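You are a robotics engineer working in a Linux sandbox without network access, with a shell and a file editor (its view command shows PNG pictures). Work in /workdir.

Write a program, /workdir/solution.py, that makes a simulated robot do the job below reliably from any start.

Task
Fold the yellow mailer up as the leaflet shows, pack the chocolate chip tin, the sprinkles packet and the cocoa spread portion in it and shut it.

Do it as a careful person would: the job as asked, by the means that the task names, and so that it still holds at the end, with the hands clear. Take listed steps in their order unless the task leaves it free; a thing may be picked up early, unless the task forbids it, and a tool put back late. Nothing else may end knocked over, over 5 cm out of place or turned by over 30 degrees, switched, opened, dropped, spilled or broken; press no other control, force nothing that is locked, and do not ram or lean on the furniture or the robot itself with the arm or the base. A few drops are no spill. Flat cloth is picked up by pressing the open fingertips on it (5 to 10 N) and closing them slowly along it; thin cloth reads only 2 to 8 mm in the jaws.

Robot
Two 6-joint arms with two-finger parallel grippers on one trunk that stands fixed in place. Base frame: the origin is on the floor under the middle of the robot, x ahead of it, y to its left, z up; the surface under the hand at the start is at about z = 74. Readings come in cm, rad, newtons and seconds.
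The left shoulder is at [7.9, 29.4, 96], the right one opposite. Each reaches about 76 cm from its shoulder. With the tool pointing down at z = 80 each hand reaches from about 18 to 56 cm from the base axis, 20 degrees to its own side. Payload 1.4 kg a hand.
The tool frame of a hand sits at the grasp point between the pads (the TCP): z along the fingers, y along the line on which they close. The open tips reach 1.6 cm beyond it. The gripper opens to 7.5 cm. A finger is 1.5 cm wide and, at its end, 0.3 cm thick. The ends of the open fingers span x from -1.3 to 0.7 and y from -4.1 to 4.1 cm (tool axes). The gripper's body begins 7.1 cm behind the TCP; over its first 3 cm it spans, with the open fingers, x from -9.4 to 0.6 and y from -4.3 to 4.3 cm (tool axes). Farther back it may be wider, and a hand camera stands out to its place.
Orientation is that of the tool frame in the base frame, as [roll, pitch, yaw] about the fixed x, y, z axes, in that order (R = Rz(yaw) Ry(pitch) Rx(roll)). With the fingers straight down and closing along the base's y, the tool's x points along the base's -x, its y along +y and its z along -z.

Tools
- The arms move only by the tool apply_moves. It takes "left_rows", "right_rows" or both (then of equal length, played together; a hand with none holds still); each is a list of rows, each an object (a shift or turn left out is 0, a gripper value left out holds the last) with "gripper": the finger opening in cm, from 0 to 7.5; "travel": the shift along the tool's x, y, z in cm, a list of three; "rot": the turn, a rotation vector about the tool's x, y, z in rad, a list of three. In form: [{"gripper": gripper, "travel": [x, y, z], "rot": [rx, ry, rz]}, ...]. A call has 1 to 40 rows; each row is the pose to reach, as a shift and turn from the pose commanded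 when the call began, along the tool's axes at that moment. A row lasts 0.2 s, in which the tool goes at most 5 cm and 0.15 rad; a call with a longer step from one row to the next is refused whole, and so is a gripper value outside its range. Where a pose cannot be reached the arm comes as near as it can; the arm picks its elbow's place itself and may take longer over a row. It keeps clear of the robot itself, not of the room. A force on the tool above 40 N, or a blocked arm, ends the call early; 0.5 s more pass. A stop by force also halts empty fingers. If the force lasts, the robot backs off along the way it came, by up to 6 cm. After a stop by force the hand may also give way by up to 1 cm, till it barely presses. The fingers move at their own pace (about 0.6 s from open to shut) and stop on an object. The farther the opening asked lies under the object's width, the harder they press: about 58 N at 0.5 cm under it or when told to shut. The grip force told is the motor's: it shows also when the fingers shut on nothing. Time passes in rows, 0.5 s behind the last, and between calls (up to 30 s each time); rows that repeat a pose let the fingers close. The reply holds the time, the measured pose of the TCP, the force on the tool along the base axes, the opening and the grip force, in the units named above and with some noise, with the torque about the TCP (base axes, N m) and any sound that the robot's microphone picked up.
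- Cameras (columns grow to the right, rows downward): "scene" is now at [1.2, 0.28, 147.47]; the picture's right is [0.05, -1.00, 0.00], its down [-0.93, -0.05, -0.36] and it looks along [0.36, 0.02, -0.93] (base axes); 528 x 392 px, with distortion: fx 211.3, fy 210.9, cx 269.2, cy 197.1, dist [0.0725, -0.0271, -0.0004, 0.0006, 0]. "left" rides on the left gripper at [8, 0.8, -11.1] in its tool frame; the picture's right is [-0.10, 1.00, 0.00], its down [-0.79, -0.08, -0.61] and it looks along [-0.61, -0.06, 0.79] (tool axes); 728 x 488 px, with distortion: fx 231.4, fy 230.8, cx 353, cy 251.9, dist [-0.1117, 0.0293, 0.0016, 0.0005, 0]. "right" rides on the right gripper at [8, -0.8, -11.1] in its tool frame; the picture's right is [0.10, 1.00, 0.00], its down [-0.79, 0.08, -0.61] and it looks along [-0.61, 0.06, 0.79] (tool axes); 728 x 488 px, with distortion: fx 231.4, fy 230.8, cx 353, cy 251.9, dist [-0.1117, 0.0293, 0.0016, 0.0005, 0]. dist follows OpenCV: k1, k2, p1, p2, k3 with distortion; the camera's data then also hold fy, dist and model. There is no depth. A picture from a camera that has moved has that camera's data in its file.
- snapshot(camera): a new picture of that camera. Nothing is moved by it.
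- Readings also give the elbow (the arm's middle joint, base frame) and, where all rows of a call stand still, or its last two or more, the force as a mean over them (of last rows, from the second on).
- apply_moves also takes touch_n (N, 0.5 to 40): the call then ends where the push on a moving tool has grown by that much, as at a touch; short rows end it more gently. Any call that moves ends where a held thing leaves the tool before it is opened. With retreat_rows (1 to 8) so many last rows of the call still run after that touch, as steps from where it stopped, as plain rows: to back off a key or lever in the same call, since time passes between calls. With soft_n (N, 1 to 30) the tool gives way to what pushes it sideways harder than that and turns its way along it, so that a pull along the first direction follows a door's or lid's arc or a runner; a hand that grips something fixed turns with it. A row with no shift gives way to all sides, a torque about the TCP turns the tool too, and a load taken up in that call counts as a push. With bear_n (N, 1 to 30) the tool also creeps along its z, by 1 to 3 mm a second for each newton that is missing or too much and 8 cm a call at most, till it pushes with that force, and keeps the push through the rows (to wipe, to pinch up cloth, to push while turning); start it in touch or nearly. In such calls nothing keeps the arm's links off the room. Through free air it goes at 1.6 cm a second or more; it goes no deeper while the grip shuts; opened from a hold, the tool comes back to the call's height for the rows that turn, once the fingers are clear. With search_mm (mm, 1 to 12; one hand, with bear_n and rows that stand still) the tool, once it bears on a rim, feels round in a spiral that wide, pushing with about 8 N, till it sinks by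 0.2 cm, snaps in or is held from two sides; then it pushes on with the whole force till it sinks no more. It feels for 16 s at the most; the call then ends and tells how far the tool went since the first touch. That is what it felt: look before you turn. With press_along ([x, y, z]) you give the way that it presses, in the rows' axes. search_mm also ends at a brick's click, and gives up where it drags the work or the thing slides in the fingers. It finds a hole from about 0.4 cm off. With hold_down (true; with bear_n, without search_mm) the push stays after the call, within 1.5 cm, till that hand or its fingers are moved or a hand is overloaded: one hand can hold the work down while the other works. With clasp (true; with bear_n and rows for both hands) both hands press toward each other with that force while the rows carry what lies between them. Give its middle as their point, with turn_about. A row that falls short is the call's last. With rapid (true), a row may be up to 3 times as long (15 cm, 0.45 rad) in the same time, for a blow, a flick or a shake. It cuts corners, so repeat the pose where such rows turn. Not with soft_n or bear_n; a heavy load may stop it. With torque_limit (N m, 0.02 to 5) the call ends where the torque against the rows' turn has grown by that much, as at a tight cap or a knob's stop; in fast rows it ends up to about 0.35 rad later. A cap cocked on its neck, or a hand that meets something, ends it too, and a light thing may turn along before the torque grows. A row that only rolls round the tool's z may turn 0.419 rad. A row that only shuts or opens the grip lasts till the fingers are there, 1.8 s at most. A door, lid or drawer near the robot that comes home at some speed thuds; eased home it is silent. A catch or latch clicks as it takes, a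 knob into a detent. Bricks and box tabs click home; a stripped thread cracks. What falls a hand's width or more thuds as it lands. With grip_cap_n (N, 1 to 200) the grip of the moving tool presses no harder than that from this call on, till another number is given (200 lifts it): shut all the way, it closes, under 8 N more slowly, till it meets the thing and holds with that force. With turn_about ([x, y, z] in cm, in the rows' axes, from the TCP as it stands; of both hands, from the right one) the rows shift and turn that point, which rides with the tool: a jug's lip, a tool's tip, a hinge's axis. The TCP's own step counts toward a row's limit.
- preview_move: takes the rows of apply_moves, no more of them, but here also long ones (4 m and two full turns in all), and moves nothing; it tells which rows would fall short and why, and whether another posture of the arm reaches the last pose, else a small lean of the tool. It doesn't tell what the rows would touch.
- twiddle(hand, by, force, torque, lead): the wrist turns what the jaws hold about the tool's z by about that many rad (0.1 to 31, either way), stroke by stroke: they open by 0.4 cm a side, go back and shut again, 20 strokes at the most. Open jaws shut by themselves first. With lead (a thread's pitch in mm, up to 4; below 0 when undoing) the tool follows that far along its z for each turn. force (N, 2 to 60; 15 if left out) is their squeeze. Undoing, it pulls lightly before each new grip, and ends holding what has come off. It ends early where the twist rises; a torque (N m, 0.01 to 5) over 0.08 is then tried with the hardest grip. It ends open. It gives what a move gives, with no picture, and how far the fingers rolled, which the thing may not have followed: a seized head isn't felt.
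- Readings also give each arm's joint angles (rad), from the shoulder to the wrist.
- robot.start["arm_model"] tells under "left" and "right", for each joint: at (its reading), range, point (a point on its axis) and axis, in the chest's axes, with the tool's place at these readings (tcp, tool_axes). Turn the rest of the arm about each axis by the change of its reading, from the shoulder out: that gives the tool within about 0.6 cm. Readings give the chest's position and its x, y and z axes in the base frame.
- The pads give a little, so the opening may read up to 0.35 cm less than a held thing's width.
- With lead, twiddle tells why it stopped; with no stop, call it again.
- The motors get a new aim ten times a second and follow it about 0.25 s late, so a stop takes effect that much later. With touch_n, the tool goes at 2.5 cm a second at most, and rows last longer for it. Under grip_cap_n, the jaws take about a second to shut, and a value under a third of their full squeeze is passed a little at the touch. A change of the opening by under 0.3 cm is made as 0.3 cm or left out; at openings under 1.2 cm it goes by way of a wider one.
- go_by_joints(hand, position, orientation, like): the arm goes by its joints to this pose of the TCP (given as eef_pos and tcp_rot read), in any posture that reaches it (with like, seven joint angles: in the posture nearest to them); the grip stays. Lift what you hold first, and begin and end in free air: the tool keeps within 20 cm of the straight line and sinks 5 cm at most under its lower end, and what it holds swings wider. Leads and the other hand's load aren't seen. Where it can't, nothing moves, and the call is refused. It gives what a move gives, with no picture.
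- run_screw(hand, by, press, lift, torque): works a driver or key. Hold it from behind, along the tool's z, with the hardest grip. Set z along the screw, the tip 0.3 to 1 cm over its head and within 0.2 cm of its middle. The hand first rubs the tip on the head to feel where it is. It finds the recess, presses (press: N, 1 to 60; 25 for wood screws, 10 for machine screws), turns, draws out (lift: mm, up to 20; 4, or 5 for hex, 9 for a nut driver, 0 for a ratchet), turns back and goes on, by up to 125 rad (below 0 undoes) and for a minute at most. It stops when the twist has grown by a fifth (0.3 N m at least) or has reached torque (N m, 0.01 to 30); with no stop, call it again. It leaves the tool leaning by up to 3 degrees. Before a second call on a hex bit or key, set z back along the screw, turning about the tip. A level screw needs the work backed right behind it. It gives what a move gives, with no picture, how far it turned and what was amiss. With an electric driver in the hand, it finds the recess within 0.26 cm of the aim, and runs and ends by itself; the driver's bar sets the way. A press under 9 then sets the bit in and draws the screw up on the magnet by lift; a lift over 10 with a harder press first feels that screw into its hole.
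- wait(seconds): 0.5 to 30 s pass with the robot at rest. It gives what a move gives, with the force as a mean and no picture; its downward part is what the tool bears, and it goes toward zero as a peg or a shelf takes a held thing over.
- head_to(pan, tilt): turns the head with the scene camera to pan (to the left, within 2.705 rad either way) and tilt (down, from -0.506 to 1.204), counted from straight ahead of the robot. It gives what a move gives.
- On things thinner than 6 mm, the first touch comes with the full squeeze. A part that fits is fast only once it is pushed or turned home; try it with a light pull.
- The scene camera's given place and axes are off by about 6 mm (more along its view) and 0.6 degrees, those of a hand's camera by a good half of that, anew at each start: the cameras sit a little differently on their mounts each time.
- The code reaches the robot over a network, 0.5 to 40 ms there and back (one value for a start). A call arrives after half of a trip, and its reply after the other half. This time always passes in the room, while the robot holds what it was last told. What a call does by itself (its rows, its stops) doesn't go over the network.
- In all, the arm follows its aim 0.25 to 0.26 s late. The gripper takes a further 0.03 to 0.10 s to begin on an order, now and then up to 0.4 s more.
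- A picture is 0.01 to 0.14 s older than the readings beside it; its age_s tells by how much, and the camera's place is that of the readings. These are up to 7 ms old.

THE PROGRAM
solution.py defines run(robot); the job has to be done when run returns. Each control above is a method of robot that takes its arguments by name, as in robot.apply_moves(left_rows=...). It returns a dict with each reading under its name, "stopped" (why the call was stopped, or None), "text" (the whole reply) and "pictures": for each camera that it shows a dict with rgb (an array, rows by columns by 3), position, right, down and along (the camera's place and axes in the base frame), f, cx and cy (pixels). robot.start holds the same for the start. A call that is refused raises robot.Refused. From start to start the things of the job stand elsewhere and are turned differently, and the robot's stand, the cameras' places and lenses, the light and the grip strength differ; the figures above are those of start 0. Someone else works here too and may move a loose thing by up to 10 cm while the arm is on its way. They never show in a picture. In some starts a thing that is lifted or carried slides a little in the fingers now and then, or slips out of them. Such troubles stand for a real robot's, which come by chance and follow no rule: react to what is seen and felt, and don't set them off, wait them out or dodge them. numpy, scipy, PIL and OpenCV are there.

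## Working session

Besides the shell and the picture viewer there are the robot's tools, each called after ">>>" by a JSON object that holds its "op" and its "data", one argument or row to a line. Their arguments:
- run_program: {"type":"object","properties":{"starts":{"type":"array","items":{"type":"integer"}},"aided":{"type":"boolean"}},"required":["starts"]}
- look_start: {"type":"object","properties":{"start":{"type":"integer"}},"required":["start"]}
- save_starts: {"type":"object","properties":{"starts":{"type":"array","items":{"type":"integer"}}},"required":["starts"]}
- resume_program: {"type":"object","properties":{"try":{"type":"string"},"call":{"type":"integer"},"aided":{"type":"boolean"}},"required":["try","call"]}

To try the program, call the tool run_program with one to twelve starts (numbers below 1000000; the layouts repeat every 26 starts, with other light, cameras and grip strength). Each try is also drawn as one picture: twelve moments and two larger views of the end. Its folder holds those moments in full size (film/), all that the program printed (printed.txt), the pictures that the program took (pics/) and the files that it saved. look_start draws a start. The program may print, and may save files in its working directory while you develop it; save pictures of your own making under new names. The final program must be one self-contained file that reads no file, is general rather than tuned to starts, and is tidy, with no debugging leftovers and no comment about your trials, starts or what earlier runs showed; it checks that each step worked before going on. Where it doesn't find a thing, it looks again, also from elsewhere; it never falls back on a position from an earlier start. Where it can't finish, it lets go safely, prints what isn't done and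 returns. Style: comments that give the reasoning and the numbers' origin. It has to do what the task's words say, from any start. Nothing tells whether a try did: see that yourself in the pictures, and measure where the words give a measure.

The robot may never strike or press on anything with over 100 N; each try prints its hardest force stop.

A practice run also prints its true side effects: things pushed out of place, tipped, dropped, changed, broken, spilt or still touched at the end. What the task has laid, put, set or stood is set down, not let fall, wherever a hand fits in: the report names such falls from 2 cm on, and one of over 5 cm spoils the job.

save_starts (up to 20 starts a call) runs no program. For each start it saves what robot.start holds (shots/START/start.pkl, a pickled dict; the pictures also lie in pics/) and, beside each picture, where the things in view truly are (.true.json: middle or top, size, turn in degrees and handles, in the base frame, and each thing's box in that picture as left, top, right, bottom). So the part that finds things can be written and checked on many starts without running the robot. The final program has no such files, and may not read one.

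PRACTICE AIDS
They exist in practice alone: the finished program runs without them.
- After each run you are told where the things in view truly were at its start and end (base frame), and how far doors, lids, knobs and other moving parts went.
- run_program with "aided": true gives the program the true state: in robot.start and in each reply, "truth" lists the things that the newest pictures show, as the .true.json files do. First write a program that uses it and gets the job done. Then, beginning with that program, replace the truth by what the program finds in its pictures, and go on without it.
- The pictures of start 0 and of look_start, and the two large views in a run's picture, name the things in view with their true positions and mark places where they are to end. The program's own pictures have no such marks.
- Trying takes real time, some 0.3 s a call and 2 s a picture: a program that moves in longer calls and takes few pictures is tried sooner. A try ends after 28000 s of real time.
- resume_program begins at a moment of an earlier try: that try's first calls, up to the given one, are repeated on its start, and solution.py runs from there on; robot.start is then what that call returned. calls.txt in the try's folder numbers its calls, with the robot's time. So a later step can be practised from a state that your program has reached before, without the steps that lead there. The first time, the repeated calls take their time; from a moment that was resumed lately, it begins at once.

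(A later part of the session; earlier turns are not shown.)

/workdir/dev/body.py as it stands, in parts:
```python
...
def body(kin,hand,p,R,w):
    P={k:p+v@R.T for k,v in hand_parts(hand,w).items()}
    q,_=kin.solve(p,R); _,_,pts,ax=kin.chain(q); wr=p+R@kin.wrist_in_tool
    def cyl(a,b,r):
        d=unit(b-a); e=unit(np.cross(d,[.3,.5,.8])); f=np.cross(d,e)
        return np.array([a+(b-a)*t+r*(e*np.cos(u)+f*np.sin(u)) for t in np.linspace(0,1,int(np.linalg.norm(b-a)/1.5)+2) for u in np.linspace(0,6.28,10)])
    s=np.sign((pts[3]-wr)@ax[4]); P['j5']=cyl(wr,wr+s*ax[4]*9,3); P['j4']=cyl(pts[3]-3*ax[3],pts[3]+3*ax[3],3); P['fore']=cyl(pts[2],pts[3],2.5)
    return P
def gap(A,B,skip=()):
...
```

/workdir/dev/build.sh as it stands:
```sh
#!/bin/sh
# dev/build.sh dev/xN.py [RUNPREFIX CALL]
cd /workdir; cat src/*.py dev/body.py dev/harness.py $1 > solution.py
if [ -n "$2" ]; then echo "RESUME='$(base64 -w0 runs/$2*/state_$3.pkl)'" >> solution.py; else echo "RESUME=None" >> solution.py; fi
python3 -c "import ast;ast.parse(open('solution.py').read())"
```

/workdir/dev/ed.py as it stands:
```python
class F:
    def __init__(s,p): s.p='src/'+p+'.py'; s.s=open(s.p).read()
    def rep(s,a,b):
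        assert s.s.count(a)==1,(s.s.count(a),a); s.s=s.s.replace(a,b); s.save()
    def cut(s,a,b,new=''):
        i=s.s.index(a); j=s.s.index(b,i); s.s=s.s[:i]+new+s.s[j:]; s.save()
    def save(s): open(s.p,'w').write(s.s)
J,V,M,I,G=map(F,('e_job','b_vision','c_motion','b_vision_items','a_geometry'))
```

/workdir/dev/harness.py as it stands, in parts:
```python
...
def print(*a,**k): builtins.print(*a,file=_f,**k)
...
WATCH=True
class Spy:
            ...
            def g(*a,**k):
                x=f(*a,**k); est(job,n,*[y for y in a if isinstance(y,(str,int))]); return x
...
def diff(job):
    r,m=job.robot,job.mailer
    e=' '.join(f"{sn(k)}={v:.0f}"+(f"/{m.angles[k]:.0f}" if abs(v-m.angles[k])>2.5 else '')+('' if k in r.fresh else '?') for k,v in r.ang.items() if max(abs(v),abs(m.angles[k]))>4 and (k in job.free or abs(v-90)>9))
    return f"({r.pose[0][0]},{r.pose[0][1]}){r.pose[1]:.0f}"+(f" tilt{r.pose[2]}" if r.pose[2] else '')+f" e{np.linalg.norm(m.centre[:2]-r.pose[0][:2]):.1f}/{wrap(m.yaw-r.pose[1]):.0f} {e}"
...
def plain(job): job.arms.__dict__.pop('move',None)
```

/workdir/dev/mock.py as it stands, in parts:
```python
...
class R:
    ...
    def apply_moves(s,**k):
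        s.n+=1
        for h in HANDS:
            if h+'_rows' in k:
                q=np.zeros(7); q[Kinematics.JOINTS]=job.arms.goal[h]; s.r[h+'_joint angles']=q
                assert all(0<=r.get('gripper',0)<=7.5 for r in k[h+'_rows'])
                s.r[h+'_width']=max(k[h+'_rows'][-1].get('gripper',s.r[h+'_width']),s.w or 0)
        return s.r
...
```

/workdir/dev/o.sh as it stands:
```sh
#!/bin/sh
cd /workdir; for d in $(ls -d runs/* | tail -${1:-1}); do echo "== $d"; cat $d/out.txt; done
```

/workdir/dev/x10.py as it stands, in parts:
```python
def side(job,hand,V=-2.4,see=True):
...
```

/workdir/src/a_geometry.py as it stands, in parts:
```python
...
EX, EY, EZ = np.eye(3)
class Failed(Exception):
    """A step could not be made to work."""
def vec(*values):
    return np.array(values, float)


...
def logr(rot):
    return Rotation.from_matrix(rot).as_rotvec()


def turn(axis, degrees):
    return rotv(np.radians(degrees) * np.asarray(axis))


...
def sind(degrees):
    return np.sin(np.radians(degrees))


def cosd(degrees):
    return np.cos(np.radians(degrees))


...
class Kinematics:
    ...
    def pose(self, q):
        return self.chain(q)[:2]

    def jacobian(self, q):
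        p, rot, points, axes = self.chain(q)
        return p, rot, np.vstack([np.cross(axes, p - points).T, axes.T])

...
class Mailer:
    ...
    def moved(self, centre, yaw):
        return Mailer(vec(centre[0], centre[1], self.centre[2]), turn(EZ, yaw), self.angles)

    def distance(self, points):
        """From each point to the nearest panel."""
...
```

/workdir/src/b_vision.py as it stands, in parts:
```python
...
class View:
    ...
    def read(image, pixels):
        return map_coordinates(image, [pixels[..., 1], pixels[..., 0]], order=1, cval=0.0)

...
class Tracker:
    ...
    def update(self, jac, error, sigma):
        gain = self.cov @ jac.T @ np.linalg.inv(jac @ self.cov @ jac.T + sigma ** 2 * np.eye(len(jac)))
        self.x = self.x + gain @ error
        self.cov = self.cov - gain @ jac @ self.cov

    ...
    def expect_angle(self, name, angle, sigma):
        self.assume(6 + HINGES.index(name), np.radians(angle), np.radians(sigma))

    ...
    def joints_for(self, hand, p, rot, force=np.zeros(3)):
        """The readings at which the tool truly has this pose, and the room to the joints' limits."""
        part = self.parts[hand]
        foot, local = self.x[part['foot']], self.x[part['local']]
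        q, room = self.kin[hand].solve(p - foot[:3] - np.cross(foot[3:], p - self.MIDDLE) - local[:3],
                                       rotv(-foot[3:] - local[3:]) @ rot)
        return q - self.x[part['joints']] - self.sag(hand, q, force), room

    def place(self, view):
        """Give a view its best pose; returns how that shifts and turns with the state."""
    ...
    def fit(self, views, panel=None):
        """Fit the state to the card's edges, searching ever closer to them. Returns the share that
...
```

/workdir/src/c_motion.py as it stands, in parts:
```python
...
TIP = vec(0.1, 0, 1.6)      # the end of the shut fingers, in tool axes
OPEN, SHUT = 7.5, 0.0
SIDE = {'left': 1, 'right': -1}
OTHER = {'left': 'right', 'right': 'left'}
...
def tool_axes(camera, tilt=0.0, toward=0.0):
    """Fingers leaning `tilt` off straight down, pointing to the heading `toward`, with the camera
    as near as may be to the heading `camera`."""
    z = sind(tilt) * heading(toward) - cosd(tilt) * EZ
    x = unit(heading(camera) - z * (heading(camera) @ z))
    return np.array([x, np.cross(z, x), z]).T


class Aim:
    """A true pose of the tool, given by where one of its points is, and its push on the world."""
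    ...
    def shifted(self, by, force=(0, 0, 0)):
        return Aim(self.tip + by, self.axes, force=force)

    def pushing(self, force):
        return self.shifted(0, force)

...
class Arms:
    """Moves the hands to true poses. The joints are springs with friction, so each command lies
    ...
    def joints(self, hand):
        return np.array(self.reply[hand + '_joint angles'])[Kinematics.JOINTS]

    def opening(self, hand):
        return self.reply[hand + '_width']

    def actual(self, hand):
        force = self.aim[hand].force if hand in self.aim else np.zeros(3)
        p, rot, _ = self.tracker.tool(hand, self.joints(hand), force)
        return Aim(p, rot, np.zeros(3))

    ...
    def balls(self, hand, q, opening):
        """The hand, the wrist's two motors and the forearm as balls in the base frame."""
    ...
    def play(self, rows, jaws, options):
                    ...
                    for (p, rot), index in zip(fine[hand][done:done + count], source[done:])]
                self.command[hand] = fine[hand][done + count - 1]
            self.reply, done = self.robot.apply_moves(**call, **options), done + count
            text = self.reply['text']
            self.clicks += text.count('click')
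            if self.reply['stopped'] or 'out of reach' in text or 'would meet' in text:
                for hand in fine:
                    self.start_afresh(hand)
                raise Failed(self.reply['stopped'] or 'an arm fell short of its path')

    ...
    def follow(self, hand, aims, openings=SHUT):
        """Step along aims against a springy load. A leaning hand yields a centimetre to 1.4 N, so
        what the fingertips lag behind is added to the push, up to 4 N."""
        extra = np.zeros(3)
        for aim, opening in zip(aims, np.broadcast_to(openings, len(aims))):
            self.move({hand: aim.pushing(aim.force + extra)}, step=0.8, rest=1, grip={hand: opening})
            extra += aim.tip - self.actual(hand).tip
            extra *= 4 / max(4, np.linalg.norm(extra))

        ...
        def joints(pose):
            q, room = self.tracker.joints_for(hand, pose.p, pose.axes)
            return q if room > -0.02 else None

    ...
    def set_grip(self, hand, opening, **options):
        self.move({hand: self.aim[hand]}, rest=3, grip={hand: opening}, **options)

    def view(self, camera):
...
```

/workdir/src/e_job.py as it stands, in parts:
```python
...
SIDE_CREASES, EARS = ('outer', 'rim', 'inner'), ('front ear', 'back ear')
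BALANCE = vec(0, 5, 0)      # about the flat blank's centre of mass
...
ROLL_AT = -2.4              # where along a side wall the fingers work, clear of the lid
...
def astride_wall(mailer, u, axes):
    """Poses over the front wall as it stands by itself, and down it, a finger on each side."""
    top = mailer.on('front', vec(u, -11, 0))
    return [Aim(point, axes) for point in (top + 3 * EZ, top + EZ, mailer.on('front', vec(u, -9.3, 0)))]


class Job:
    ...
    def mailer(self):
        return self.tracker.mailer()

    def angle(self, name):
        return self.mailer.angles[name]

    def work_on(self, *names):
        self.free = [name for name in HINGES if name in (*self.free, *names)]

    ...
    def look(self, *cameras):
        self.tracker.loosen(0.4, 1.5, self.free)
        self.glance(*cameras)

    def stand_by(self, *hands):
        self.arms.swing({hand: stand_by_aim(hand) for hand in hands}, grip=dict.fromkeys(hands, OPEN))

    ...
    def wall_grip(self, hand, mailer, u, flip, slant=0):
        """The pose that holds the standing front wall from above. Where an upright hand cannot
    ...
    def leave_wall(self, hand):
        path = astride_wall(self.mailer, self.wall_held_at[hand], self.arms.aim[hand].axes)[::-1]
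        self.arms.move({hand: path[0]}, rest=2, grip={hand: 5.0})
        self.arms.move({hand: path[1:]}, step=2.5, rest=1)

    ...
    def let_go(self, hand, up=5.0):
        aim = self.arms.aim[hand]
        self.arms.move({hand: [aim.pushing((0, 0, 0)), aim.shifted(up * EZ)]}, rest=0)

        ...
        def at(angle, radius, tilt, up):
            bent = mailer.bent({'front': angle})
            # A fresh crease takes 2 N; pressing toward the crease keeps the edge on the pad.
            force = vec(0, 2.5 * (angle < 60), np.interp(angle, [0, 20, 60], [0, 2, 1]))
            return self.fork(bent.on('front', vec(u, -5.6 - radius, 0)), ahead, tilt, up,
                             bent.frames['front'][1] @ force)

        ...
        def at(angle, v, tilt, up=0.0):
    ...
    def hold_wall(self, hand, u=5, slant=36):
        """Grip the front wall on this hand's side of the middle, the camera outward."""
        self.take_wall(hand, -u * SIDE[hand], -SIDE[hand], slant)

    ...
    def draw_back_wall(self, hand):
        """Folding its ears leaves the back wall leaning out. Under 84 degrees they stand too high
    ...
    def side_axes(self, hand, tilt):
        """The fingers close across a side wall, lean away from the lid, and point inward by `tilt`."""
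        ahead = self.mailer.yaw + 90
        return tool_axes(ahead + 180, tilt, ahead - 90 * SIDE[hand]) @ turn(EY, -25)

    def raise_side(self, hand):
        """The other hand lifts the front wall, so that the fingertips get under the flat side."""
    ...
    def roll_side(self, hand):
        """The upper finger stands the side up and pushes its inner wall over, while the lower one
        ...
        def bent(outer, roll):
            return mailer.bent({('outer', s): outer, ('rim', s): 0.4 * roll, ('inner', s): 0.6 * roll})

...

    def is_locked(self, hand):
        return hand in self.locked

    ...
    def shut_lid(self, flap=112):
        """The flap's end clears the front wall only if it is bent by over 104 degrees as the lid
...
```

```bash
cd /workdir && cat > dev/x1.py <<'E'
class Stop(Exception): pass
def trial(job):
    global WATCH; WATCH=False
    A,r=job.arms,job.robot; mv=A.move; fol=A.follow; kin=job.tracker.kin['right']
    def off(): p,R=kin.pose(A.joints('right')); return ((p-A.command['right'][0]).round(2),np.degrees(logr(R@A.command['right'][1].T)).round(1))
    def say():
        A.view('scene'); a=A.actual('right'); m=job.mailer; near=a.p+a.axes@vec(.6,A.opening('right')/2,1.6)
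        o,R=m.bent({n:r.ang[n] for n in('lid','flap')}).frames['flap']; l=(near-o)@R
        if n==99: print(r.n,f'r{l[1]-22.57:.1f} {l[2]:.1f}',(A.aim['right'].force@m.axes).round(1)[1:],*[round(r.ang[n]) for n in('lid','flap')],r.pose[0][0],r.pose[1],r.pose[2] or '',A.opening('right'),A.reply['right_grasp_force'],off()[0])
    def move(*a,**k):
        try: mv(*a,**k)
        except Failed:
            print(A.reply['right_eef_pos']); say()
            A.reply=r.apply_moves(right_rows=[{}]*5); print(A.reply['right_eef_pos']); say()
            mv(*a,**k)
        say()
    for dv,n in ((.6,6),(-.6,6),(0,99)):
        def follow(hand,aims,ops):
            aims=[a.shifted(dv*job.mailer.axes[:,1],a.force) for a in aims]
            A.move=move; fol(hand,aims[:n],ops[:n]); plain(job)
            if n<99: A.move({hand:list(aims[:n][::-1])+[aims[0].shifted(3*EZ)]}); raise Stop
        A.follow=follow
        try: job.shut_lid()
        except Stop: pass
        print(diff(job),off())
E
sh dev/build.sh dev/x1.py 073_start50 439
```

```text
(no output)
```

>>> {"op": "resume_program", "data": {
  "try": "073_start50",
  "call": 439,
  "aided": true
}}

```text
start 50: the program ran to its end; ended at 983 s after 104 calls; force stops 0; side effects: none; picture: runs/080_start50/film.png
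truly, at the start (base frame, cm): yellow mailer middle [45.4, 12.5, 74.1], turned 69.0 degrees; chocolate chip tin middle [44.5, -27.1, 75.1], turned 114.0 degrees; yellow mailer inside top [45.0, 12.6, 74.2], turned 69.0 degrees; sprinkles packet middle [56.6, -4.0, 75.0], turned 176.0 degrees; cocoa spread portion middle [41.8, 38.6, 74.9], turned -86.0 degrees; yellow mailer left inner wall middle [38.6, -5.2, 74.1], turned to 0.0 degrees (shut 90.0, open 0.0); yellow mailer left wall top middle [39.7, -2.3, 74.1], turned to 0.0 degrees (shut 90.0, open 0.0); yellow mailer left outer wall middle [40.9, 0.7, 74.1], turned to -0.0 degrees (shut 90.0, open 0.0); yellow mailer left back ear middle [33.3, 4.5, 74.1], turned to 0.0 degrees (shut 90.0, open 0.0); yellow mailer lid middle [29.5, 18.7, 74.1], turned to -0.0 degrees (shut 90.0, open 0.0); yellow mailer right lid wing middle [33.3, 29.0, 74.1], turned to 0.0 degrees (shut 90.0, open 0.0); yellow mailer left lid wing middle [25.4, 8.4, 74.1], turned to 0.0 degrees (shut 90.0, open 0.0); yellow mailer back wall middle [37.4, 15.6, 74.1], turned to -0.0 degrees (shut 90.0, open 0.0); yellow mailer left front ear middle [49.0, -1.6, 74.1], turned to -0.0 degrees (shut 90.0, open 0.0); yellow mailer tuck flap middle [21.8, 21.6, 74.1], turned to -0.0 degrees (shut 90.0, open 0.0); yellow mailer right back ear middle [41.8, 26.6, 74.1], turned to 0.0 degrees (shut 90.0, open 0.0)
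truly, at the end (base frame, cm): yellow mailer middle [41.8, 0.8, 74.1], turned -94.0 degrees; chocolate chip tin middle [44.8, -0.1, 75.3], turned 95.0 degrees; yellow mailer inside top [42.2, 0.8, 74.2], turned -94.0 degrees; sprinkles packet middle [43.6, -4.5, 75.2], turned 85.0 degrees; cocoa spread portion middle [44.9, 6.0, 75.1], turned -94.0 degrees; yellow mailer right wall top middle [41.2, -8.5, 80.1], turned to 85.7 degrees (shut 90.0, open 0.0); yellow mailer right outer wall middle [41.1, -8.8, 77.1], turned to 89.6 degrees (shut 90.0, open 0.0); yellow mailer right inner wall middle [41.2, -8.3, 77.2], turned to 94.1 degrees (shut 90.0, open 0.0); yellow mailer right lid wing middle [41.1, -7.8, 77.6], turned to 94.3 degrees (shut 90.0, open 0.0); yellow mailer right back ear middle [44.2, -8.8, 76.9], turned to 89.5 degrees (shut 90.0, open 0.0); yellow mailer lid middle [41.8, 0.8, 79.9], turned to 91.0 degrees (shut 90.0, open 0.0); yellow mailer front wall middle [36.2, 1.2, 77.1], turned to 89.2 degrees (shut 90.0, open 0.0); yellow mailer tuck flap middle [36.4, 1.2, 77.0], turned to 88.6 degrees (shut 90.0, open 0.0); yellow mailer back wall middle [47.4, 0.4, 77.1], turned to 91.2 degrees (shut 90.0, open 0.0); yellow mailer left lid wing middle [42.4, 9.2, 77.7], turned to 97.5 degrees (shut 90.0, open 0.0); yellow mailer left wall top middle [42.5, 10.2, 80.1], turned to 84.7 degrees (shut 90.0, open 0.0)
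truly, parts that move: yellow mailer left inner wall turns from 90 (shut) to 0 (open) degrees: 0 at the start, 0 to 95.1 on the way, 95.1 at the end; yellow mailer left wall top turns from 90 (shut) to 0 (open) degrees: 0 at the start, 0 to 84.7 on the way, 84.7 at the end; yellow mailer left outer wall turns from 90 (shut) to 0 (open) degrees: -0 at the start, -0 to 89.6 on the way, 89.6 at the end; yellow mailer left back ear turns from 90 (shut) to 0 (open) degrees: 0 at the start, 0 to 0 on the way, 0 at the end; yellow mailer lid turns from 90 (shut) to 0 (open) degrees: -0 at the start, -0 to 91 on the way, 91 at the end; yellow mailer right lid wing turns from 90 (shut) to 0 (open) degrees: 0 at the start, 0 to 94.3 on the way, 94.3 at the end; yellow mailer left lid wing turns from 90 (shut) to 0 (open) degrees: 0 at the start, 0 to 97.6 on the way, 97.5 at the end; yellow mailer back wall turns from 90 (shut) to 0 (open) degrees: -0 at the start, -0 to 91.3 on the way, 91.2 at the end
```

```bash
cd /workdir && sh dev/o.sh 1 | cut -c1-130
```

```text
== runs/080_start50
(41.5,0.8)-94 e0.1/-1 lid=4 w+=94/97 w-=98/100 flap=58/51 (array([-0.11, -0.01, -0.97]), array([-0.2,  1.2, -0.1]))
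(41.5,0.8)-94 e0.1/-1 lid=4 w+=94 w-=98/101 flap=58 (array([ 0.01, -0.05, -0.94]), array([-0. ,  1.3, -0.3]))
479 r4.5 -0.2 [0. 0.] 4 58 41.5 -94.0  4.7 0.1 [ 0.22 -0.11  0.7 ]
481 r4.3 0.1 [-0.   0.3] 6 60 41.5 -94.0  5.2 0.1 [ 0.26 -0.1   0.52]
483 r4.3 0.1 [-0.2 -0.4] 9 66 41.5 -94.0  5.5 0.1 [0.12 0.06 0.34]
485 r4.3 0.1 [-0.  -0.5] 10 75 41.5 -94.0  5.79 0.1 [0.19 0.17 0.51]
487 r4.6 0.0 [-0.  -0.7] 11 85 41.5 -94.0  5.79 0.4 [-0.04  0.26  0.56]
489 r4.3 -0.2 [ 0.3 -0.9] 11 96 41.5 -94.0  5.5 0.4 [-0.08  0.26  0.82]
491 r4.3 -0.2 [ 0.3 -1.4] 13 105 41.5 -94.0  5.22 1.0 [-0.32  0.4   0.84]
493 r4.2 -0.3 [ 0.5 -1.6] 14 111 41.5 -94.0  4.93 0.7 [-0.19  0.44  1.02]
   ! 494 stopped in row 3 (right hand): the held thing left the tool; the commanded pose is now the measured one ['stopped in row 
[42.8, -1.01, 88.93]
495 r4.0 -0.3 [0. 0.] 18 114 41.5 -94.0  4.02 5.5 [ 0.12 -0.09 -0.32]
[42.81, -1.01, 88.94]
497 r4.0 -0.3 [0. 0.] 18 114 41.5 -94.0  4.02 6.3 [ 0.12 -0.09 -0.32]
499 r4.0 -0.4 [-0.1 -1.9] 19 114 41.5 -94.0  4.02 5.8 [0.17 0.5  0.41]
501 r3.9 -0.3 [ 0.2 -1.9] 22 114 41.5 -94.0  4.0 5.6 [0.23 0.53 0.56]
503 r4.0 -0.3 [ 0.3 -1.8] 26 114 41.5 -94.0  4.0 5.3 [0.13 0.6  0.51]
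505 r4.1 -0.3 [ 0.4 -1.6] 29 114 41.5 -94.0  4.0 4.9 [0.03 0.66 0.41]
507 r4.0 -0.2 [ 0.6 -1.5] 32 114 41.5 -94.0  4.0 5.5 [0.   0.54 0.23]
509 r4.0 -0.2 [ 0.7 -1.2] 36 114 41.5 -94.0  3.98 4.2 [-0.14  0.53  0.06]
511 r4.0 -0.2 [ 0.8 -0.9] 39 114 41.5 -94.0  3.98 3.9 [-0.15  0.5  -0.  ]
513 r4.0 -0.1 [ 0.8 -0.7] 42 114 41.6 -94.0  3.97 3.0 [-0.09  0.4  -0.03]
515 r4.0 -0.2 [ 0.7 -0.6] 45 114 41.6 -94.0  3.95 1.9 [-0.07  0.45 -0.  ]
517 r4.1 -0.1 [ 0.6 -0.7] 48 114 41.7 -94.0  4.02 4.4 [0.11 0.46 0.03]
519 r4.1 -0.0 [ 0.5 -0.7] 52 114 41.7 -94.0  4.0 3.6 [0.26 0.48 0.17]
521 r4.1 -0.1 [ 0.3 -0.8] 54 114 41.7 -94.0  3.98 2.4 [0.58 0.63 1.16]
523 r3.9 0.0 [ 0.1 -1. ] 63 110 41.8 -94.0  3.97 1.7 [0.58 0.74 1.11]
525 r3.8 0.1 [ 0.3 -0.5] 67 110 41.8 -94.0  3.97 1.7 [0.43 0.5  0.7 ]
527 r3.9 -0.0 [ 0.3 -0.1] 70 110 41.8 -94.0  3.97 1.3 [0.19 0.33 0.34]
529 r3.9 0.1 [ 0.8 -0.5] 68 104 41.8 -94.0  4.67 0.1 [-0.18 -0.11 -0.71]
531 r4.2 -1.1 [ 0.3 -0.5] 69 104 41.8 -94.0  5.98 0.5 [ 0.43 -0.25 -0.49]
533 r2.7 -2.0 [-0.5 -0.7] 78 100 41.8 -94.0  5.98 0.5 [0.82 0.21 0.65]
535 r2.2 -2.3 [-0.8 -0.5] 84 96 41.8 -94.0  5.97 0.2 [1.09 0.44 0.97]
537 r1.9 -2.3 [-0.8 -0.3] 88 92 41.8 -94.0  5.98 0.2 [1.05 0.4  0.98]
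(41.8,0.8)-94 e0.1/-0 lid=91 w+=94 w-=98/101 flap=89 (array([-0.05, -0.07, -0.37]), array([-0.7,  0.4,  0. ]))
```

```bash
cd /workdir && cat > /tmp/e.py <<'E'
exec(open('dev/ed.py').read())
print(G.s[:1500])
E
python3 /tmp/e.py; for s in 42 58 61 44; do echo == $s; grep -v "^ *File\|^    \|^[0-7] #\|^1[1-9] #" runs/073_start$s/out.txt | cut -c1-210 | head -14; done
```

```text
import cmath
import math
from contextlib import suppress
from functools import partial

import cv2
import numpy as np
from scipy.ndimage import map_coordinates
from scipy.spatial.transform import Rotation

# Units are cm, N and degrees; joint angles and rotation vectors are in rad.
TABLE = 74.0
HANDS = ('left', 'right')
EX, EY, EZ = np.eye(3)


class Failed(Exception):
    """A step could not be made to work."""


def vec(*values):
    return np.array(values, float)


def unit(v):
    return v / (np.linalg.norm(v, axis=-1, keepdims=True) + 1e-12)


def rotv(w):
    angle = np.sqrt(w[0] * w[0] + w[1] * w[1] + w[2] * w[2])
    if angle < 1e-12:
        return np.eye(3)
    x, y, z = np.asarray(w) / angle
    k = np.array([[0, -z, y], [z, 0, -x], [-y, x, 0]])
    return np.eye(3) + np.sin(angle) * k + (1 - np.cos(angle)) * k @ k


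def logr(rot):
    return Rotation.from_matrix(rot).as_rotvec()


def turn(axis, degrees):
    return rotv(np.radians(degrees) * np.asarray(axis))


def wrap(degrees):
    return (degrees + 180.0) % 360.0 - 180.0


def sind(degrees):
    return np.sin(np.radians(degrees))


def cosd(degrees):
    return np.cos(np.radians(degrees))


def heading(degrees):
    return vec(cosd(degrees), sind(degrees), 0)


def bearing(v):
    return np.degrees(np.arctan2(v[1], v[0]))


class Kinematics:
    """One arm, as robot.start['arm_model'] gives it."""
    JOINTS = [0, 1, 3, 4, 5, 6]     # the third of the seven readings never moves

    def __init__(self, start, h
== 42
8 #219 t479 fold left ears in (41.3,0.5)-90 e0.2/0 be-=90? be+=98? back=70? fe+=91/94? front=85? fe-=85
   ! 240 None ['heard: click, click']
   ! 241 None ['left hand out of reach, approached as far as the arm can: row 3 (row 3: the arm would meet the other arm; short by 1.2 cm and 0.035 rad)']
   TROUBLE #241 roll and lock the left side an arm fell short of its path ['lock_side', 'seat_tabs', 'move']
   ! 243 None ['left hand out of reach, approached as far as the arm can: row 1 (row 1: the arm would meet the other arm; short by 1.6 cm and 0.017 rad)']
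   ! 245 None ['right hand out of reach, approached as far as the arm can: row 3 (row 3: the arm would meet the other arm; short by 0.7 cm and 0.0 rad)']
   hands close 245 1.2 j5 plate
   AGAIN #253 roll and lock the left side (42.2,8.2)-107 e3.8/130 i-=84/52 be-=90/86 t-=96/120 be+=88/92? o-=90/40 back=88/128? fe+=91/85? front=90/41 fe-=90/-24
   TROUBLE #253 roll and lock the left side the right hand cannot reach [54. 14. 80.] ['lock_side', 'draw_back_wall', 'swing']
9 #263 t556 roll and lock left side (42.2,8.2)-107 e3.6/131 i-=84/55 be-=90/81 t-=96/121 be+=88/92? o-=90/42 back=88/133? fe+=91/85? front=90/39 fe-=90/-23
Traceback (most recent call last):
<run_path>.Failed: the right hand cannot reach [54. 14. 80.]

== 58
8 #200 t419 fold left ears in (42.5,0.3)-91 e0.5/0 fe+=96 front=83? fe-=90 back=68? be+=96 be-=91?
   ! 220 None ['heard: click, click']
9 #230 t488 roll and lock left side (43.0,0.5)-93 e0.5/0 fe+=96 be+=89/93
   ! 244 None ['right hand out of reach, approached as far as the arm can: row 1 (row 1: the arm would meet the other arm; short by 0.3 cm and 0.035 rad)', 'heard: click, click']
   TROUBLE #244 roll and lock the right side an arm fell short of its path ['lock_side', 'seat_tabs', 'move']
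   ! 246 None ['left hand out of reach, approached as far as the arm can: row 1 (row 1: the arm would meet the other arm; short by 2.9 cm and 0.035 rad)']
   AGAIN #256 roll and lock the right side (41.1,0.4)-99 e0.4/-1 fe+=90/98? i+=88/31 t+=93/40 o+=90/86 be+=90/93 lid=2/4?
   ! 267 None ['right hand out of reach, approached as far as the arm can: row 1 (row 1: the arm would meet the other arm; short by 0.7 cm and 0.07 rad)']
   TROUBLE #267 roll and lock the right side an arm fell short of its path ['lock_side', 'seat_tabs', 'move']
   ! 269 None ['left hand out of reach, approached as far as the arm can: row 1 (row 1: the arm would meet the other arm; short by 2.8 cm and 0.035 rad)']
10 #279 t599 roll and lock right side (39.6,1.2)-107 e0.5/0 fe+=90/98? i+=88/48 t+=92/64 o+=90 be+=90/97 lid=2/4?
Traceback (most recent call last):
<run_path>.Failed: an arm fell short of its path

== 61
   AGAIN #210 fold the right ears in (44.7,-0.6)-92 e0.3/-0 be-=-22? back=94? front=84? be+=25/29 fe+=93
8 #247 t536 fold left ears in (45.0,-0.6)-93 e0.4/-0 fe-=94 be-=88? back=68? front=84? be+=94 fe+=93
   ! 268 None ['heard: click, click']
9 #278 t599 roll and lock left side (45.6,-0.6)-95 e0.3/-0 be+=89/93 fe+=93
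   ! 292 None ['right hand out of reach, approached as far as the arm can: row 1 (row 1: the arm would meet the other arm; short by 0.4 cm and 0.035 rad)', 'heard: click, click']
   TROUBLE #292 roll and lock the right side an arm fell short of its path ['lock_side', 'seat_tabs', 'move']
   ! 294 None ['left hand out of reach, approached as far as the arm can: row 1 (row 1: the arm would meet the other arm; short by 2.8 cm and 0.035 rad)']
   hands close 295 1.4 plate j5
   ! 299 None ['right hand out of reach, approached as far as the arm can: row 19 (row 19: joint 4 at its end (1 is at the shoulder); short by 0.8 cm and 0.017 rad)']
   AGAIN #303 roll and lock the right side (43.2,-0.8)-104 e0.3/0 be+=90/94 o+=90/86 fe+=90/95? t+=88/38 i+=92/31
   ! 313 None ['right hand out of reach, approached as far as the arm can: row 3 (row 3: the arm would meet the other arm; short by 0.6 cm and 0.035 rad)']
   TROUBLE #313 roll and lock the right side an arm fell short of its path ['lock_side', 'seat_tabs', 'move']
   ! 315 None ['left hand out of reach, approached as far as the arm can: row 1 (row 1: the arm would meet the other arm; short by 2.9 cm and 0.035 rad)']
   hands close 316 1.1 plate j5
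== 44
8 #218 t472 fold left ears in (41.7,0.0)-91 e0.6/0 be+=97? be-=90? back=69? fe+=91/94 front=85? fe-=90
   ! 239 None ['heard: click, click']
9 #249 t537 roll and lock left side (42.3,0.3)-92 e0.5/-0 be+=89/95? fe+=91
   ! 262 None ['heard: click, click']
10 #272 t592 roll and lock right side (42.4,0.3)-92 e0.6/-0 
```

```bash
cd /workdir && cat dev/body.py; sed -n 1,40p dev/mock.py | cut -c1-220
```

```text
# rough solid model of a hand as points (tool frame) + wrist/forearm spheres; dev only
def _box(x0,x1,y0,y1,z0,z1,d=1.0):
    g=np.stack(np.meshgrid(*[np.linspace(a,b,max(2,int((b-a)/d)+2)) for a,b in((x0,x1),(y0,y1),(z0,z1))],indexing='ij'),-1)
    m=np.ones(g.shape[:3],bool); m[1:-1,1:-1,1:-1]=False; return g[m]
def hand_parts(hand,w):
    P={}
    for s in(1,-1):
        pts=[]
        for z in np.arange(1.6,-6.1,-.4):
            x0=np.interp(-z,[-1.6,.4,6],[-.4,-2,-8.5]); th=np.interp(-z,[-1.6,.4,6],[.3,.7,2.5])
            for x in np.linspace(x0,.6,max(2,int((.6-x0)/.8)+2)):
                pts+=[(x,s*w/2,z),(x,s*(w/2+th),z)]
        P['f'+'-+'[s>0]]=np.array(pts)
    h=max(4.3,w/2+2.5); P['plate']=_box(-9.4,.7,-h,h,-9,-6)
    P['motor']=np.array([(-4.4+2.9*np.cos(a),2.9*np.sin(a),z) for a in np.linspace(0,6.28,12) for z in np.arange(-20,-8.9,1.2)])
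    sy=.8 if hand=='left' else -.8
    P['cam']=np.r_[_box(7.8,10.2,sy-1.2,sy+1.2,-13.5,-11.1),[(x,sy,-12.3) for x in np.arange(-1,8,1.)]]
    return P
def body(kin,hand,p,R,w):
    P={k:p+v@R.T for k,v in hand_parts(hand,w).items()}
    q,_=kin.solve(p,R); _,_,pts,ax=kin.chain(q); wr=p+R@kin.wrist_in_tool
    def cyl(a,b,r):
        d=unit(b-a); e=unit(np.cross(d,[.3,.5,.8])); f=np.cross(d,e)
        return np.array([a+(b-a)*t+r*(e*np.cos(u)+f*np.sin(u)) for t in np.linspace(0,1,int(np.linalg.norm(b-a)/1.5)+2) for u in np.linspace(0,6.28,10)])
    s=np.sign((pts[3]-wr)@ax[4]); P['j5']=cyl(wr,wr+s*ax[4]*9,3); P['j4']=cyl(pts[3]-3*ax[3],pts[3]+3*ax[3],3); P['fore']=cyl(pts[2],pts[3],2.5)
    return P
def gap(A,B,skip=()):
    from scipy.spatial import cKDTree
    best=(99,None,None)
    for kb,b in B.items():
        if kb[0:2] in skip: continue
        t=cKDTree(b)
        for ka,a in A.items():
            if ka[0:2] in skip: continue
            d=t.query(a)[0].min()
            if d<best[0]: best=(round(d,1),ka,kb)
    return best
def card_gap(B,m,panels=None):
    out={}
    for name,panel in PANELS.items():
        if panels and name not in panels: continue
        o,R=m.frames[name]
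        for k,pts in B.items():
            l=(pts-o)@R; out_=np.maximum((l@panel.normals.T-panel.offsets).max(1),0); d=np.hypot(out_,l[:,2]).min()
            out[k,name]=d
    return out
# smoke test: python3 dev/mock.py START..   (kinematic robot, vision stubbed)
import pickle,glob,json,sys,traceback
for f in sorted(glob.glob('src/*.py')): exec(compile(open(f).read(),f,'exec'))
class R:
    class Refused(Exception): pass
    def __init__(s,n):
        s.start=pickle.load(open(f'shots/{n}/start.pkl','rb')); s.r=dict(s.start,text='click click',stopped=None); s.n=0; s.w=None
    def apply_moves(s,**k):
        s.n+=1
        for h in HANDS:
            if h+'_rows' in k:
                q=np.zeros(7); q[Kinematics.JOINTS]=job.arms.goal[h]; s.r[h+'_joint angles']=q
                assert all(0<=r.get('gripper',0)<=7.5 for r in k[h+'_rows'])
                s.r[h+'_width']=max(k[h+'_rows'][-1].get('gripper',s.r[h+'_width']),s.w or 0)
        return s.r
    def snapshot(s,camera): return s.start
    def wait(s,**k): return s.r
Tracker.fit=Tracker.survey=Tracker.find_fingertips=lambda *a:1
for n in sys.argv[1:]:
    tr={x['name']:x for f in glob.glob(f'shots/{n}/pics/*.true.json') for x in (lambda j:j if isinstance(j,list) else j['things'])(json.load(open(f)))}
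    where={it.name:(vec(*tr[it.name]['centre'][:2],74),tr[it.name]['yaw']) for it in ITEMS}
    search_mailer=lambda v,m,y:(m,1); find_item=lambda v,it,*a:where[it.name]
    job=Job(R(n)); out=[]
    def slide(c,y,f=job.slide):
        p=job.plan_slide(job.mailer,c,y); f(c,y); (a,_),(b,_)=p.values(); d=bearing(a[-1]-b[-1])-bearing(a[0]-b[0]); m=job.mailer
        job.tracker.expect_pose(a[-1]+turn(EZ,d)@(m.centre-a[0]),m.yaw+d,1,1); out.append('s')
    def bg(it,p,y,tp,f=job.best_grasp):
        r=f(it,p,y,tp)
        if sys._getframe(1).f_code.co_name=='pick_up' and r: job.robot.w=r[3]; job.cur=(it,y-r[2]); out.append(f'{it.name[:4]}:{r[1]}/{wrap(r[2]):.0f}/{r[3]}')
        return r
    def sd(h,aim,z,f=job.set_down):
        f(h,aim,z); p=aim.p+aim.axes@GRASP; where[job.cur[0].name]=(vec(*p[:2],74),job.cur[1]+bearing(-aim.axes[:,0])); job.robot.w=None; out.append(f'>{p[0]:.0f},{p[1]:.0f}')
    job.slide,job.best_grasp,job.set_down=slide,bg,sd
    for i,(w,act,done) in enumerate(job.plan()):
        try:
            if not done(): act()
            if i==0: m=tr['yellow mailer']; job.tracker.expect_pose(m['centre'],m['yaw'],1,1)
            job.take_stock()
        except Failed as e: out.append(f'\n   FAIL {w}: {e} {[f.name for f in traceback.extract_tb(e.__traceback__)][1:-1]}\n')
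    print(n,round(job.edge),job.robot.n,*out)
```

```bash
cd /workdir && cat > dev/offjob.py <<'E'
# offline job from a saved state: job=offjob('073_start42',219)
import pickle,glob
for f in sorted(glob.glob('src/*.py'))+['dev/body.py']: exec(compile(open(f).read(),f,'exec'))
np.set_printoptions(precision=2,suppress=True,linewidth=200)
def offjob(run,n):
    st=pickle.load(open(glob.glob(f'runs/{run}*/state_{n}.pkl')[0],'rb'))
    def mk(c,d): o=c.__new__(c); o.__dict__.update(d); return o
    T=mk(Tracker,st['tracker']); T.kin={h:mk(Kinematics,d) for h,d in st['kin'].items()}
    A=mk(Arms,st['arms']); A.tracker=T; A.aim={h:mk(Aim,d) for h,d in st['aim'].items()}
    job=mk(Job,st['job']); job.tracker,job.arms=T,A; return job
E
cat > /tmp/g.py <<'E'
exec(open('dev/offjob.py').read())
def cmd(job,hand,aim):
    kin=job.tracker.kin[hand]; q,room=job.tracker.joints_for(hand,aim.p,aim.axes,aim.force)
    _,rot,jac=kin.jacobian(q); t=(jac[:3].T@aim.force+jac[3:].T@np.cross(rot@TIP,aim.force))/100
    return kin.pose(q+t/Arms.STIFFNESS),room
def test(job,hand,lean=25,u=5,slant=36,V=ROLL_AT):
    s,m=-SIDE[hand],job.mailer; H=OTHER[hand]; ahead=m.yaw+90; out=[]
    hold=job.wall_grip(H,m,-u*SIDE[H],-SIDE[H],slant)
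    if not hold: return 'no hold'
    B=body(job.tracker.kin[H],H,*cmd(job,H,hold)[0],.1)
    for roll,F in((7,0),(16,0),(16,12),(22,0),(22,12)):
        ax=tool_axes(ahead+180,-roll,ahead-90*SIDE[hand])@turn(EY,-lean); inward=-np.sign(ax[:,1]@m.axes[:,0]*s); half=(.6*cosd(roll)+3.3*sind(roll))/2
        aim=Aim(m.at(s*9.65,V,6.05)+ax@turn(EY,lean)@vec(0,inward*half,3.3),ax,force=-F*EZ)
        c,room=cmd(job,hand,aim); g=gap(body(job.tracker.kin[hand],hand,*c,1),B); out.append(f'{g[0]}{g[1][:2]}/{g[2][:2]}')
    return ' '.join(out)+f' room{room:.2f}'
for run,n,hand in (('073_start42',219,'left'),('073_start58',230,'right'),('073_start61',278,'right'),('073_start44',218,'left'),('073_start44',249,'right')):
    job=offjob(run,n); print(run,hand,test(job,hand))
    if run[-2:] in('42','61'):
        for k in (dict(lean=15),dict(lean=35),dict(slant=46),dict(slant=46,lean=35),dict(slant=55,u=4.5)): print('   ',k,test(job,hand,**k))
E
python3 /tmp/g.py
```

```text
073_start42 left 4.8pl/pl 3.2pl/pl 0.7j5/pl 1.3j5/pl 0.2j5/pl room0.95
    {'lean': 15} 5.0pl/pl 3.5j5/pl 1.9j5/pl 1.7j5/pl 0.3j5/pl room0.72
    {'lean': 35} 4.7pl/pl 2.9pl/pl 1.0j5/pl 1.6j5/pl 0.4j5/pl room0.88
    {'slant': 46} 6.8pl/pl 3.6j5/pl 1.5j5/pl 1.4j5/pl 0.3j5/pl room0.95
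    {'slant': 46, 'lean': 35} 6.6pl/pl 4.0j5/pl 1.9j5/pl 1.9j5/pl 0.5j5/pl room0.88
    {'slant': 55, 'u': 4.5} 7.9j5/pl 4.9j5/pl 2.8j5/pl 2.7j5/pl 0.7j5/pl room0.95
073_start58 right 5.5pl/pl 4.5pl/pl 4.7mo/pl 3.4mo/pl 2.9mo/pl room0.87
073_start61 right 5.8pl/pl 3.0j5/pl 0.5j5/pl 1.2j5/pl 0.3j5/pl room0.86
    {'lean': 15} 6.0pl/pl 3.9j5/j5 2.3j5/pl 2.3j5/pl 1.0j5/pl room0.61
    {'lean': 35} 5.7pl/pl 2.8j5/pl 0.9j5/pl 0.8j5/pl 0.3j5/pl room0.86
    {'slant': 46} 6.8j5/pl 3.7j5/pl 2.0j5/pl 1.6j5/pl 0.4j5/pl room0.86
    {'slant': 46, 'lean': 35} 6.9j5/pl 3.8j5/pl 2.1j5/pl 1.7j5/pl 0.9j5/pl room0.86
    {'slant': 55, 'u': 4.5} 7.8j5/pl 4.7j5/pl 3.4j5/pl 2.6j5/pl 1.3j5/pl room0.86
073_start44 left 5.1j5/j5 2.8j5/j5 1.2j5/pl 1.0j5/pl 0.3j5/pl room0.96
073_start44 right 5.3pl/pl 2.9j5/pl 0.8j5/pl 1.1j5/pl 0.2j5/pl room0.88
```

```bash
cd /workdir && cut -c1-170 runs/054*/out.txt | sed -n 1,60p | grep -n "moved\|click\|seat\|KEEP" | cut -c1-150; grep -n "def seat_tabs" -A28 runs/054*/solution.py | cut -c1-150
```

```text
2:   moved 169 ['_run_code', 'fold_ear', 'move'] ([42.5, 3.8, 74.1], -91.0, 0)
6:#177 t418 KEEP refolded | ([42.4, 3.3, 74.1], -92.0, 0) fe+=90 fe-=90 front=91 o-=90 t-=84 i-=95 be-=90 be+=93 back=89? w+=3
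7:   moved 179 ['_run_code', 'raise_side', 'move'] ([42.7, 2.7, 78.4], -93.0, 1)
11:#184 t436 KEEP rolled | ([42.2, 3.0, 74.1], -93.0, 0) fe+=90 fe-=90? i+=56 t+=101 front=90 o+=90 o-=90 t-=84 i-=95 be-=90 be+=91 back=89 w+=3
13:   moved 189 ['_run_code', 'seat_tabs', 'move'] ([43.0, 5.0, 74.1], -93.0, 0)
14:   moved 190 ['_run_code', 'seat_tabs', 'move'] ([43.3, 6.0, 74.1], -93.0, 0)
15:   moved 191 ['_run_code', 'seat_tabs', 'move'] ([43.8, 7.0, 74.1], -94.0, 0)
16:   moved 192 ['_run_code', 'seat_tabs', 'move'] ([44.2, 8.4, 74.5], -94.0, 2)
17:   moved 193 ['seat_tabs', 'set_grip', 'move'] ([44.0, 7.4, 74.1], -93.0, 0)
18:   moved 194 ['_run_code', 'seat_tabs', 'move'] ([43.1, 4.3, 74.7], -93.0, 3)
19:   ! 197 None ['heard: click, click']
20:   moved 198 ['_run_code', 'seat_tabs', 'move'] ([43.5, 5.4, 74.3], -93.0, 1)
21:#199 t465 seat_tabs right est [42.31  2.49] -92.7 front=88 back=91 fe+=82 be+=81 o+=90 t+=75 i+=100 fe-=90 be-=90 o-=89 t-=90 i-=90 | ([43.5, 5.7, 
23:   moved 201 ['_run_code', 'let_go', 'move'] ([43.1, 5.0, 74.1], -94.0, 0)
25:#203 t472 KEEP sides | ([43.1, 5.0, 74.1], -94.0, 0) fe+=90 fe-=90? i+=95? t+=86 front=89 o+=90 o-=90 t-=84 i-=95 be-=90? be+=90? back=89? w+=3
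29:   moved 210 ['_run_code', 'press_rim', 'move'] ([43.0, 4.5, 74.1], -93.0, 0)
33:#214 t506 KEEP pressed | ([43.0, 4.5, 74.1], -93.0, 0) fe+=90? fe-=90 i+=84? t+=97 front=89 o+=90? o-=90 t-=97 i-=83 be-=90 be+=90? back=89? w+=3
1187:    def seat_tabs(self, hand):
1188-        """The tabs are a push fit. Rolling the pinched double wall outward about its top shears
1189-        the inner wall down by a millimetre or two. True if both tabs were heard to click."""
1190-        s, mailer, depth = -SIDE[hand], self.mailer, 3.3
1191-
1192-        def at(roll, force):
1193-            axes = self.side_axes(hand, -roll)
1194-            inward = -np.sign(axes[:, 1] @ mailer.axes[:, 0] * s)
1195-            half = (0.6 * cosd(roll) + depth * sind(roll)) / 2
1196-            return Aim(mailer.at(s * 9.65, ROLL_AT, 6.05) + axes @ turn(EY, 25) @ vec(0, inward * half, depth),
1197-                       axes, force=-force * EZ)
1198-
1199-        wanted = self.arms.clicks + 2
1200-        for _ in range(3):
1201-            self.arms.move({hand: at(0, 0)}, rest=4, grip={hand: SHUT})
1202-            for roll in (12, 18, 24):
1203-                if self.arms.clicks < wanted:
1204-                    self.arms.move({hand: at(roll, 12)}, step=0.3, rest=3)
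1205-            self.arms.move({hand: self.arms.actual(hand).pushing(-2 * EZ)}, rest=0)
1206-            self.arms.set_grip(hand, 3.0)
1207-            if self.arms.clicks >= wanted:
1208-                break
1209-        return self.arms.clicks >= wanted
1210-# rough solid model of a hand as points (tool frame) + wrist/forearm spheres; dev only
1211-def _box(x0,x1,y0,y1,z0,z1,d=1.0):
1212-    g=np.stack(np.meshgrid(*[np.linspace(a,b,max(2,int((b-a)/d)+2)) for a,b in((x0,x1),(y0,y1),(z0,z1))],indexing='ij'),-1)
1213-    m=np.ones(g.shape[:3],bool); m[1:-1,1:-1,1:-1]=False; return g[m]
1214-def hand_parts(hand,w):
1215-    P={}
```

```bash
cd /workdir && cat > /tmp/e.py <<'E'
exec(open('dev/ed.py').read())
G.rep('''    """A step could not be made to work."""
''','''    """A step could not be made to work."""


class Slipped(Failed):
    """The robot ended a move because what lay between the fingers lost touch with them."""
''')
M.rep('''                raise Failed(self.reply['stopped'] or 'an arm fell short of its path')''','''                raise (Slipped if 'left the tool' in text else Failed)(
                    self.reply['stopped'] or 'an arm fell short of its path')''')
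M.rep('''        what the fingertips lag behind is added to the push, up to 4 N."""''','''        what the fingertips lag behind is added to the push, up to 4 N. Card that only brushes one
        of the fingers ends a move as if it had been dropped; that step is then taken again."""''')
M.rep('''            self.move({hand: aim.pushing(aim.force + extra)}, step=0.8, rest=1, grip={hand: opening})
''','''            for _ in range(3):
                with suppress(Slipped):
                    self.move({hand: aim.pushing(aim.force + extra)}, step=0.8, rest=1, grip={hand: opening})
                    break
''')
J.cut('    def seat_tabs','    def is_locked','''    def hold_side(self, hand):
        """Grip the locked side wall, or the front ear that stands in its place."""
        grip = Aim(self.mailer.at(-SIDE[hand] * 9.4, -3, 3.3), self.side_axes(hand, 0))
        self.arms.swing({hand: grip.shifted(5.5 * EZ)}, grip={hand: 5.0})
        self.arms.move({hand: grip}, rest=1)
        self.arms.set_grip(hand, SHUT)

    def seat_tabs(self, hand):
        """The tabs are a push fit. Rolling the pinched double wall outward about its top shears
        the inner wall down by a millimetre or two, until both are heard to click. The wrist then
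        leans over the box, so the other hand first makes room by moving to the far side."""
        s, mailer, depth = -SIDE[hand], self.mailer, 3.3

        def at(roll, force):
            axes = self.side_axes(hand, -roll)
            inward = -np.sign(axes[:, 1] @ mailer.axes[:, 0] * s)
            half = (0.6 * cosd(roll) + depth * sind(roll)) / 2
            return Aim(mailer.at(s * 9.65, ROLL_AT, 6.05) + axes @ turn(EY, 25) @ vec(0, inward * half, depth),
                       axes, force=-force * EZ)

        for attempt in range(3):
            self.arms.move({hand: at(7, 0)}, rest=0)
            self.arms.set_grip(hand, SHUT)
            if attempt == 0:
                self.leave_wall(OTHER[hand])
                self.hold_side(OTHER[hand])
            for roll in (16, 22):
                if self.arms.clicks < 2:
                    self.arms.move({hand: at(roll, 12)}, step=0.3, rest=3)
            self.arms.move({hand: self.arms.actual(hand).pushing(-2 * EZ)}, rest=0)
            self.arms.set_grip(hand, 3.0)
            if self.arms.clicks >= 2:
                return
        self.arms.set_grip(hand, OPEN)

    def lock_side(self, hand):
        s, holder = -SIDE[hand], OTHER[hand]
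        self.work_on(*((name, s) for name in SIDE_CREASES))
        if not self.locked:
            self.draw_back_wall(holder)
        self.hold_wall(holder)
        if self.angle(('rim', s)) + self.angle(('inner', s)) < 30:
            self.raise_side(hand)
        self.look(holder)
        if self.angle('back') < 82:
            raise Failed('the back wall leans out')
        self.arms.clicks = 0
        try:
            self.roll_side(hand)
            self.seat_tabs(hand)
        finally:
            if self.arms.clicks >= 2:
                self.locked.append(hand)
                held = [(name, s) for name in SIDE_CREASES + EARS] + ['front', 'back']
                self.free = [name for name in self.free if name not in held]
                for name in held:
                    self.tracker.expect_angle(name, 90, 1)
        self.let_go(hand, 7)
        self.stand_by(hand)
        self.arms.set_grip(holder, 4.0)
        self.let_go(holder, 6)

''')
E
python3 /tmp/e.py; grep "^[4-6] " runs/073_start53/out.txt
cat > /tmp/g2.py <<'E'
exec(open('dev/offjob.py').read())
import re
for s in (53,42,44,45,50,58,61,62):
    n=int(re.search(r'^5 #(\d+)',open(f'runs/073_start{s}/out.txt').read(),re.M).group(1))
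    job=offjob(f'073_start{s}',n); m=job.mailer; out=[]
    centre,yaw,sense=vec(max(42,job.edge+5),0,0),-90,1
    swing=((sense*(yaw-m.yaw)+40)%360-40)*sense; begin=m.at(*BALANCE); shift=m.moved(centre,yaw).at(*BALANCE)-begin
    poses=[m.moved(begin+t*shift-turn(EZ,m.yaw+t*swing)@BALANCE,m.yaw+t*swing) for t in np.linspace(0,1,19)]
    for u in(0,-5,5):
        for flip in(1,-1):
            path=[job.wall_grip('left',p,u,flip) for p in poses]+[None]; c=path.index(None)
            if c:
                g=[]
                for a,mm in [(astride_wall(m,u,path[0].axes)[-1],m)]+list(zip(path[:c],poses)):
                    P,R=job.arms.balls('left',job.tracker.joints_for('left',a.p,a.axes)[0],5); g.append((mm.distance(P)-R)[25:].min())
                out.append(f'u{u}f{flip}:{c} g{g[0]:.1f}/{min(g):.1f}')
    print(s,m.centre[:2],round(m.angles['back']),round(m.angles['front']),*out)
E
python3 /tmp/g2.py
```

```text
4 #123 t228 fold front wall up (35.3,-0.6)-88 e0.4/0 front=86?
5 #158 t322 fold back wall up (52.0,3.7)90 e0.4/1 front=67/70? be-=-27? back=97? be+=-27
6 #190 t376 turn front to robot (42.4,0.7)-90 e0.4/-0 front=86? be-=-24? back=82? be+=-20?
53 [51.58  3.63] 96 70 u0f1:2 g-2.2/-3.0 u5f1:17 g-2.2/-2.9 u5f-1:1 g2.3/0.5
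42 [51.05  3.58] 98 69 u0f1:3 g-2.6/-3.2 u5f1:17 g0.1/-2.0 u5f-1:1 g3.4/1.8
44 [51.04  3.74] 95 70 u0f1:2 g-1.8/-2.5 u5f1:17 g1.0/-1.0 u5f-1:1 g2.8/0.9
45 [51.63  3.48] 94 68 u0f1:3 g-3.0/-3.0 u5f1:17 g-2.6/-3.2 u5f-1:1 g0.4/-0.4
50 [51.06  3.66] 97 68 u0f1:2 g-3.0/-3.0 u5f1:17 g-0.4/-2.5 u5f-1:1 g3.0/1.3
58 [51.78  3.73] 94 70 u0f1:3 g-1.8/-2.9 u5f1:17 g0.9/-2.8 u5f-1:1 g2.7/0.8
61 [50.76  4.11] 95 72 u0f1:5 g-2.8/-2.8 u-5f1:1 g-1.1/-2.3 u5f1:17 g-2.9/-3.2 u5f-1:1 g0.2/-0.6
62 [51.82  4.2 ] 96 69 u0f1:3 g-2.3/-2.9 u5f1:17 g-2.0/-3.1 u5f-1:1 g2.4/0.4
```

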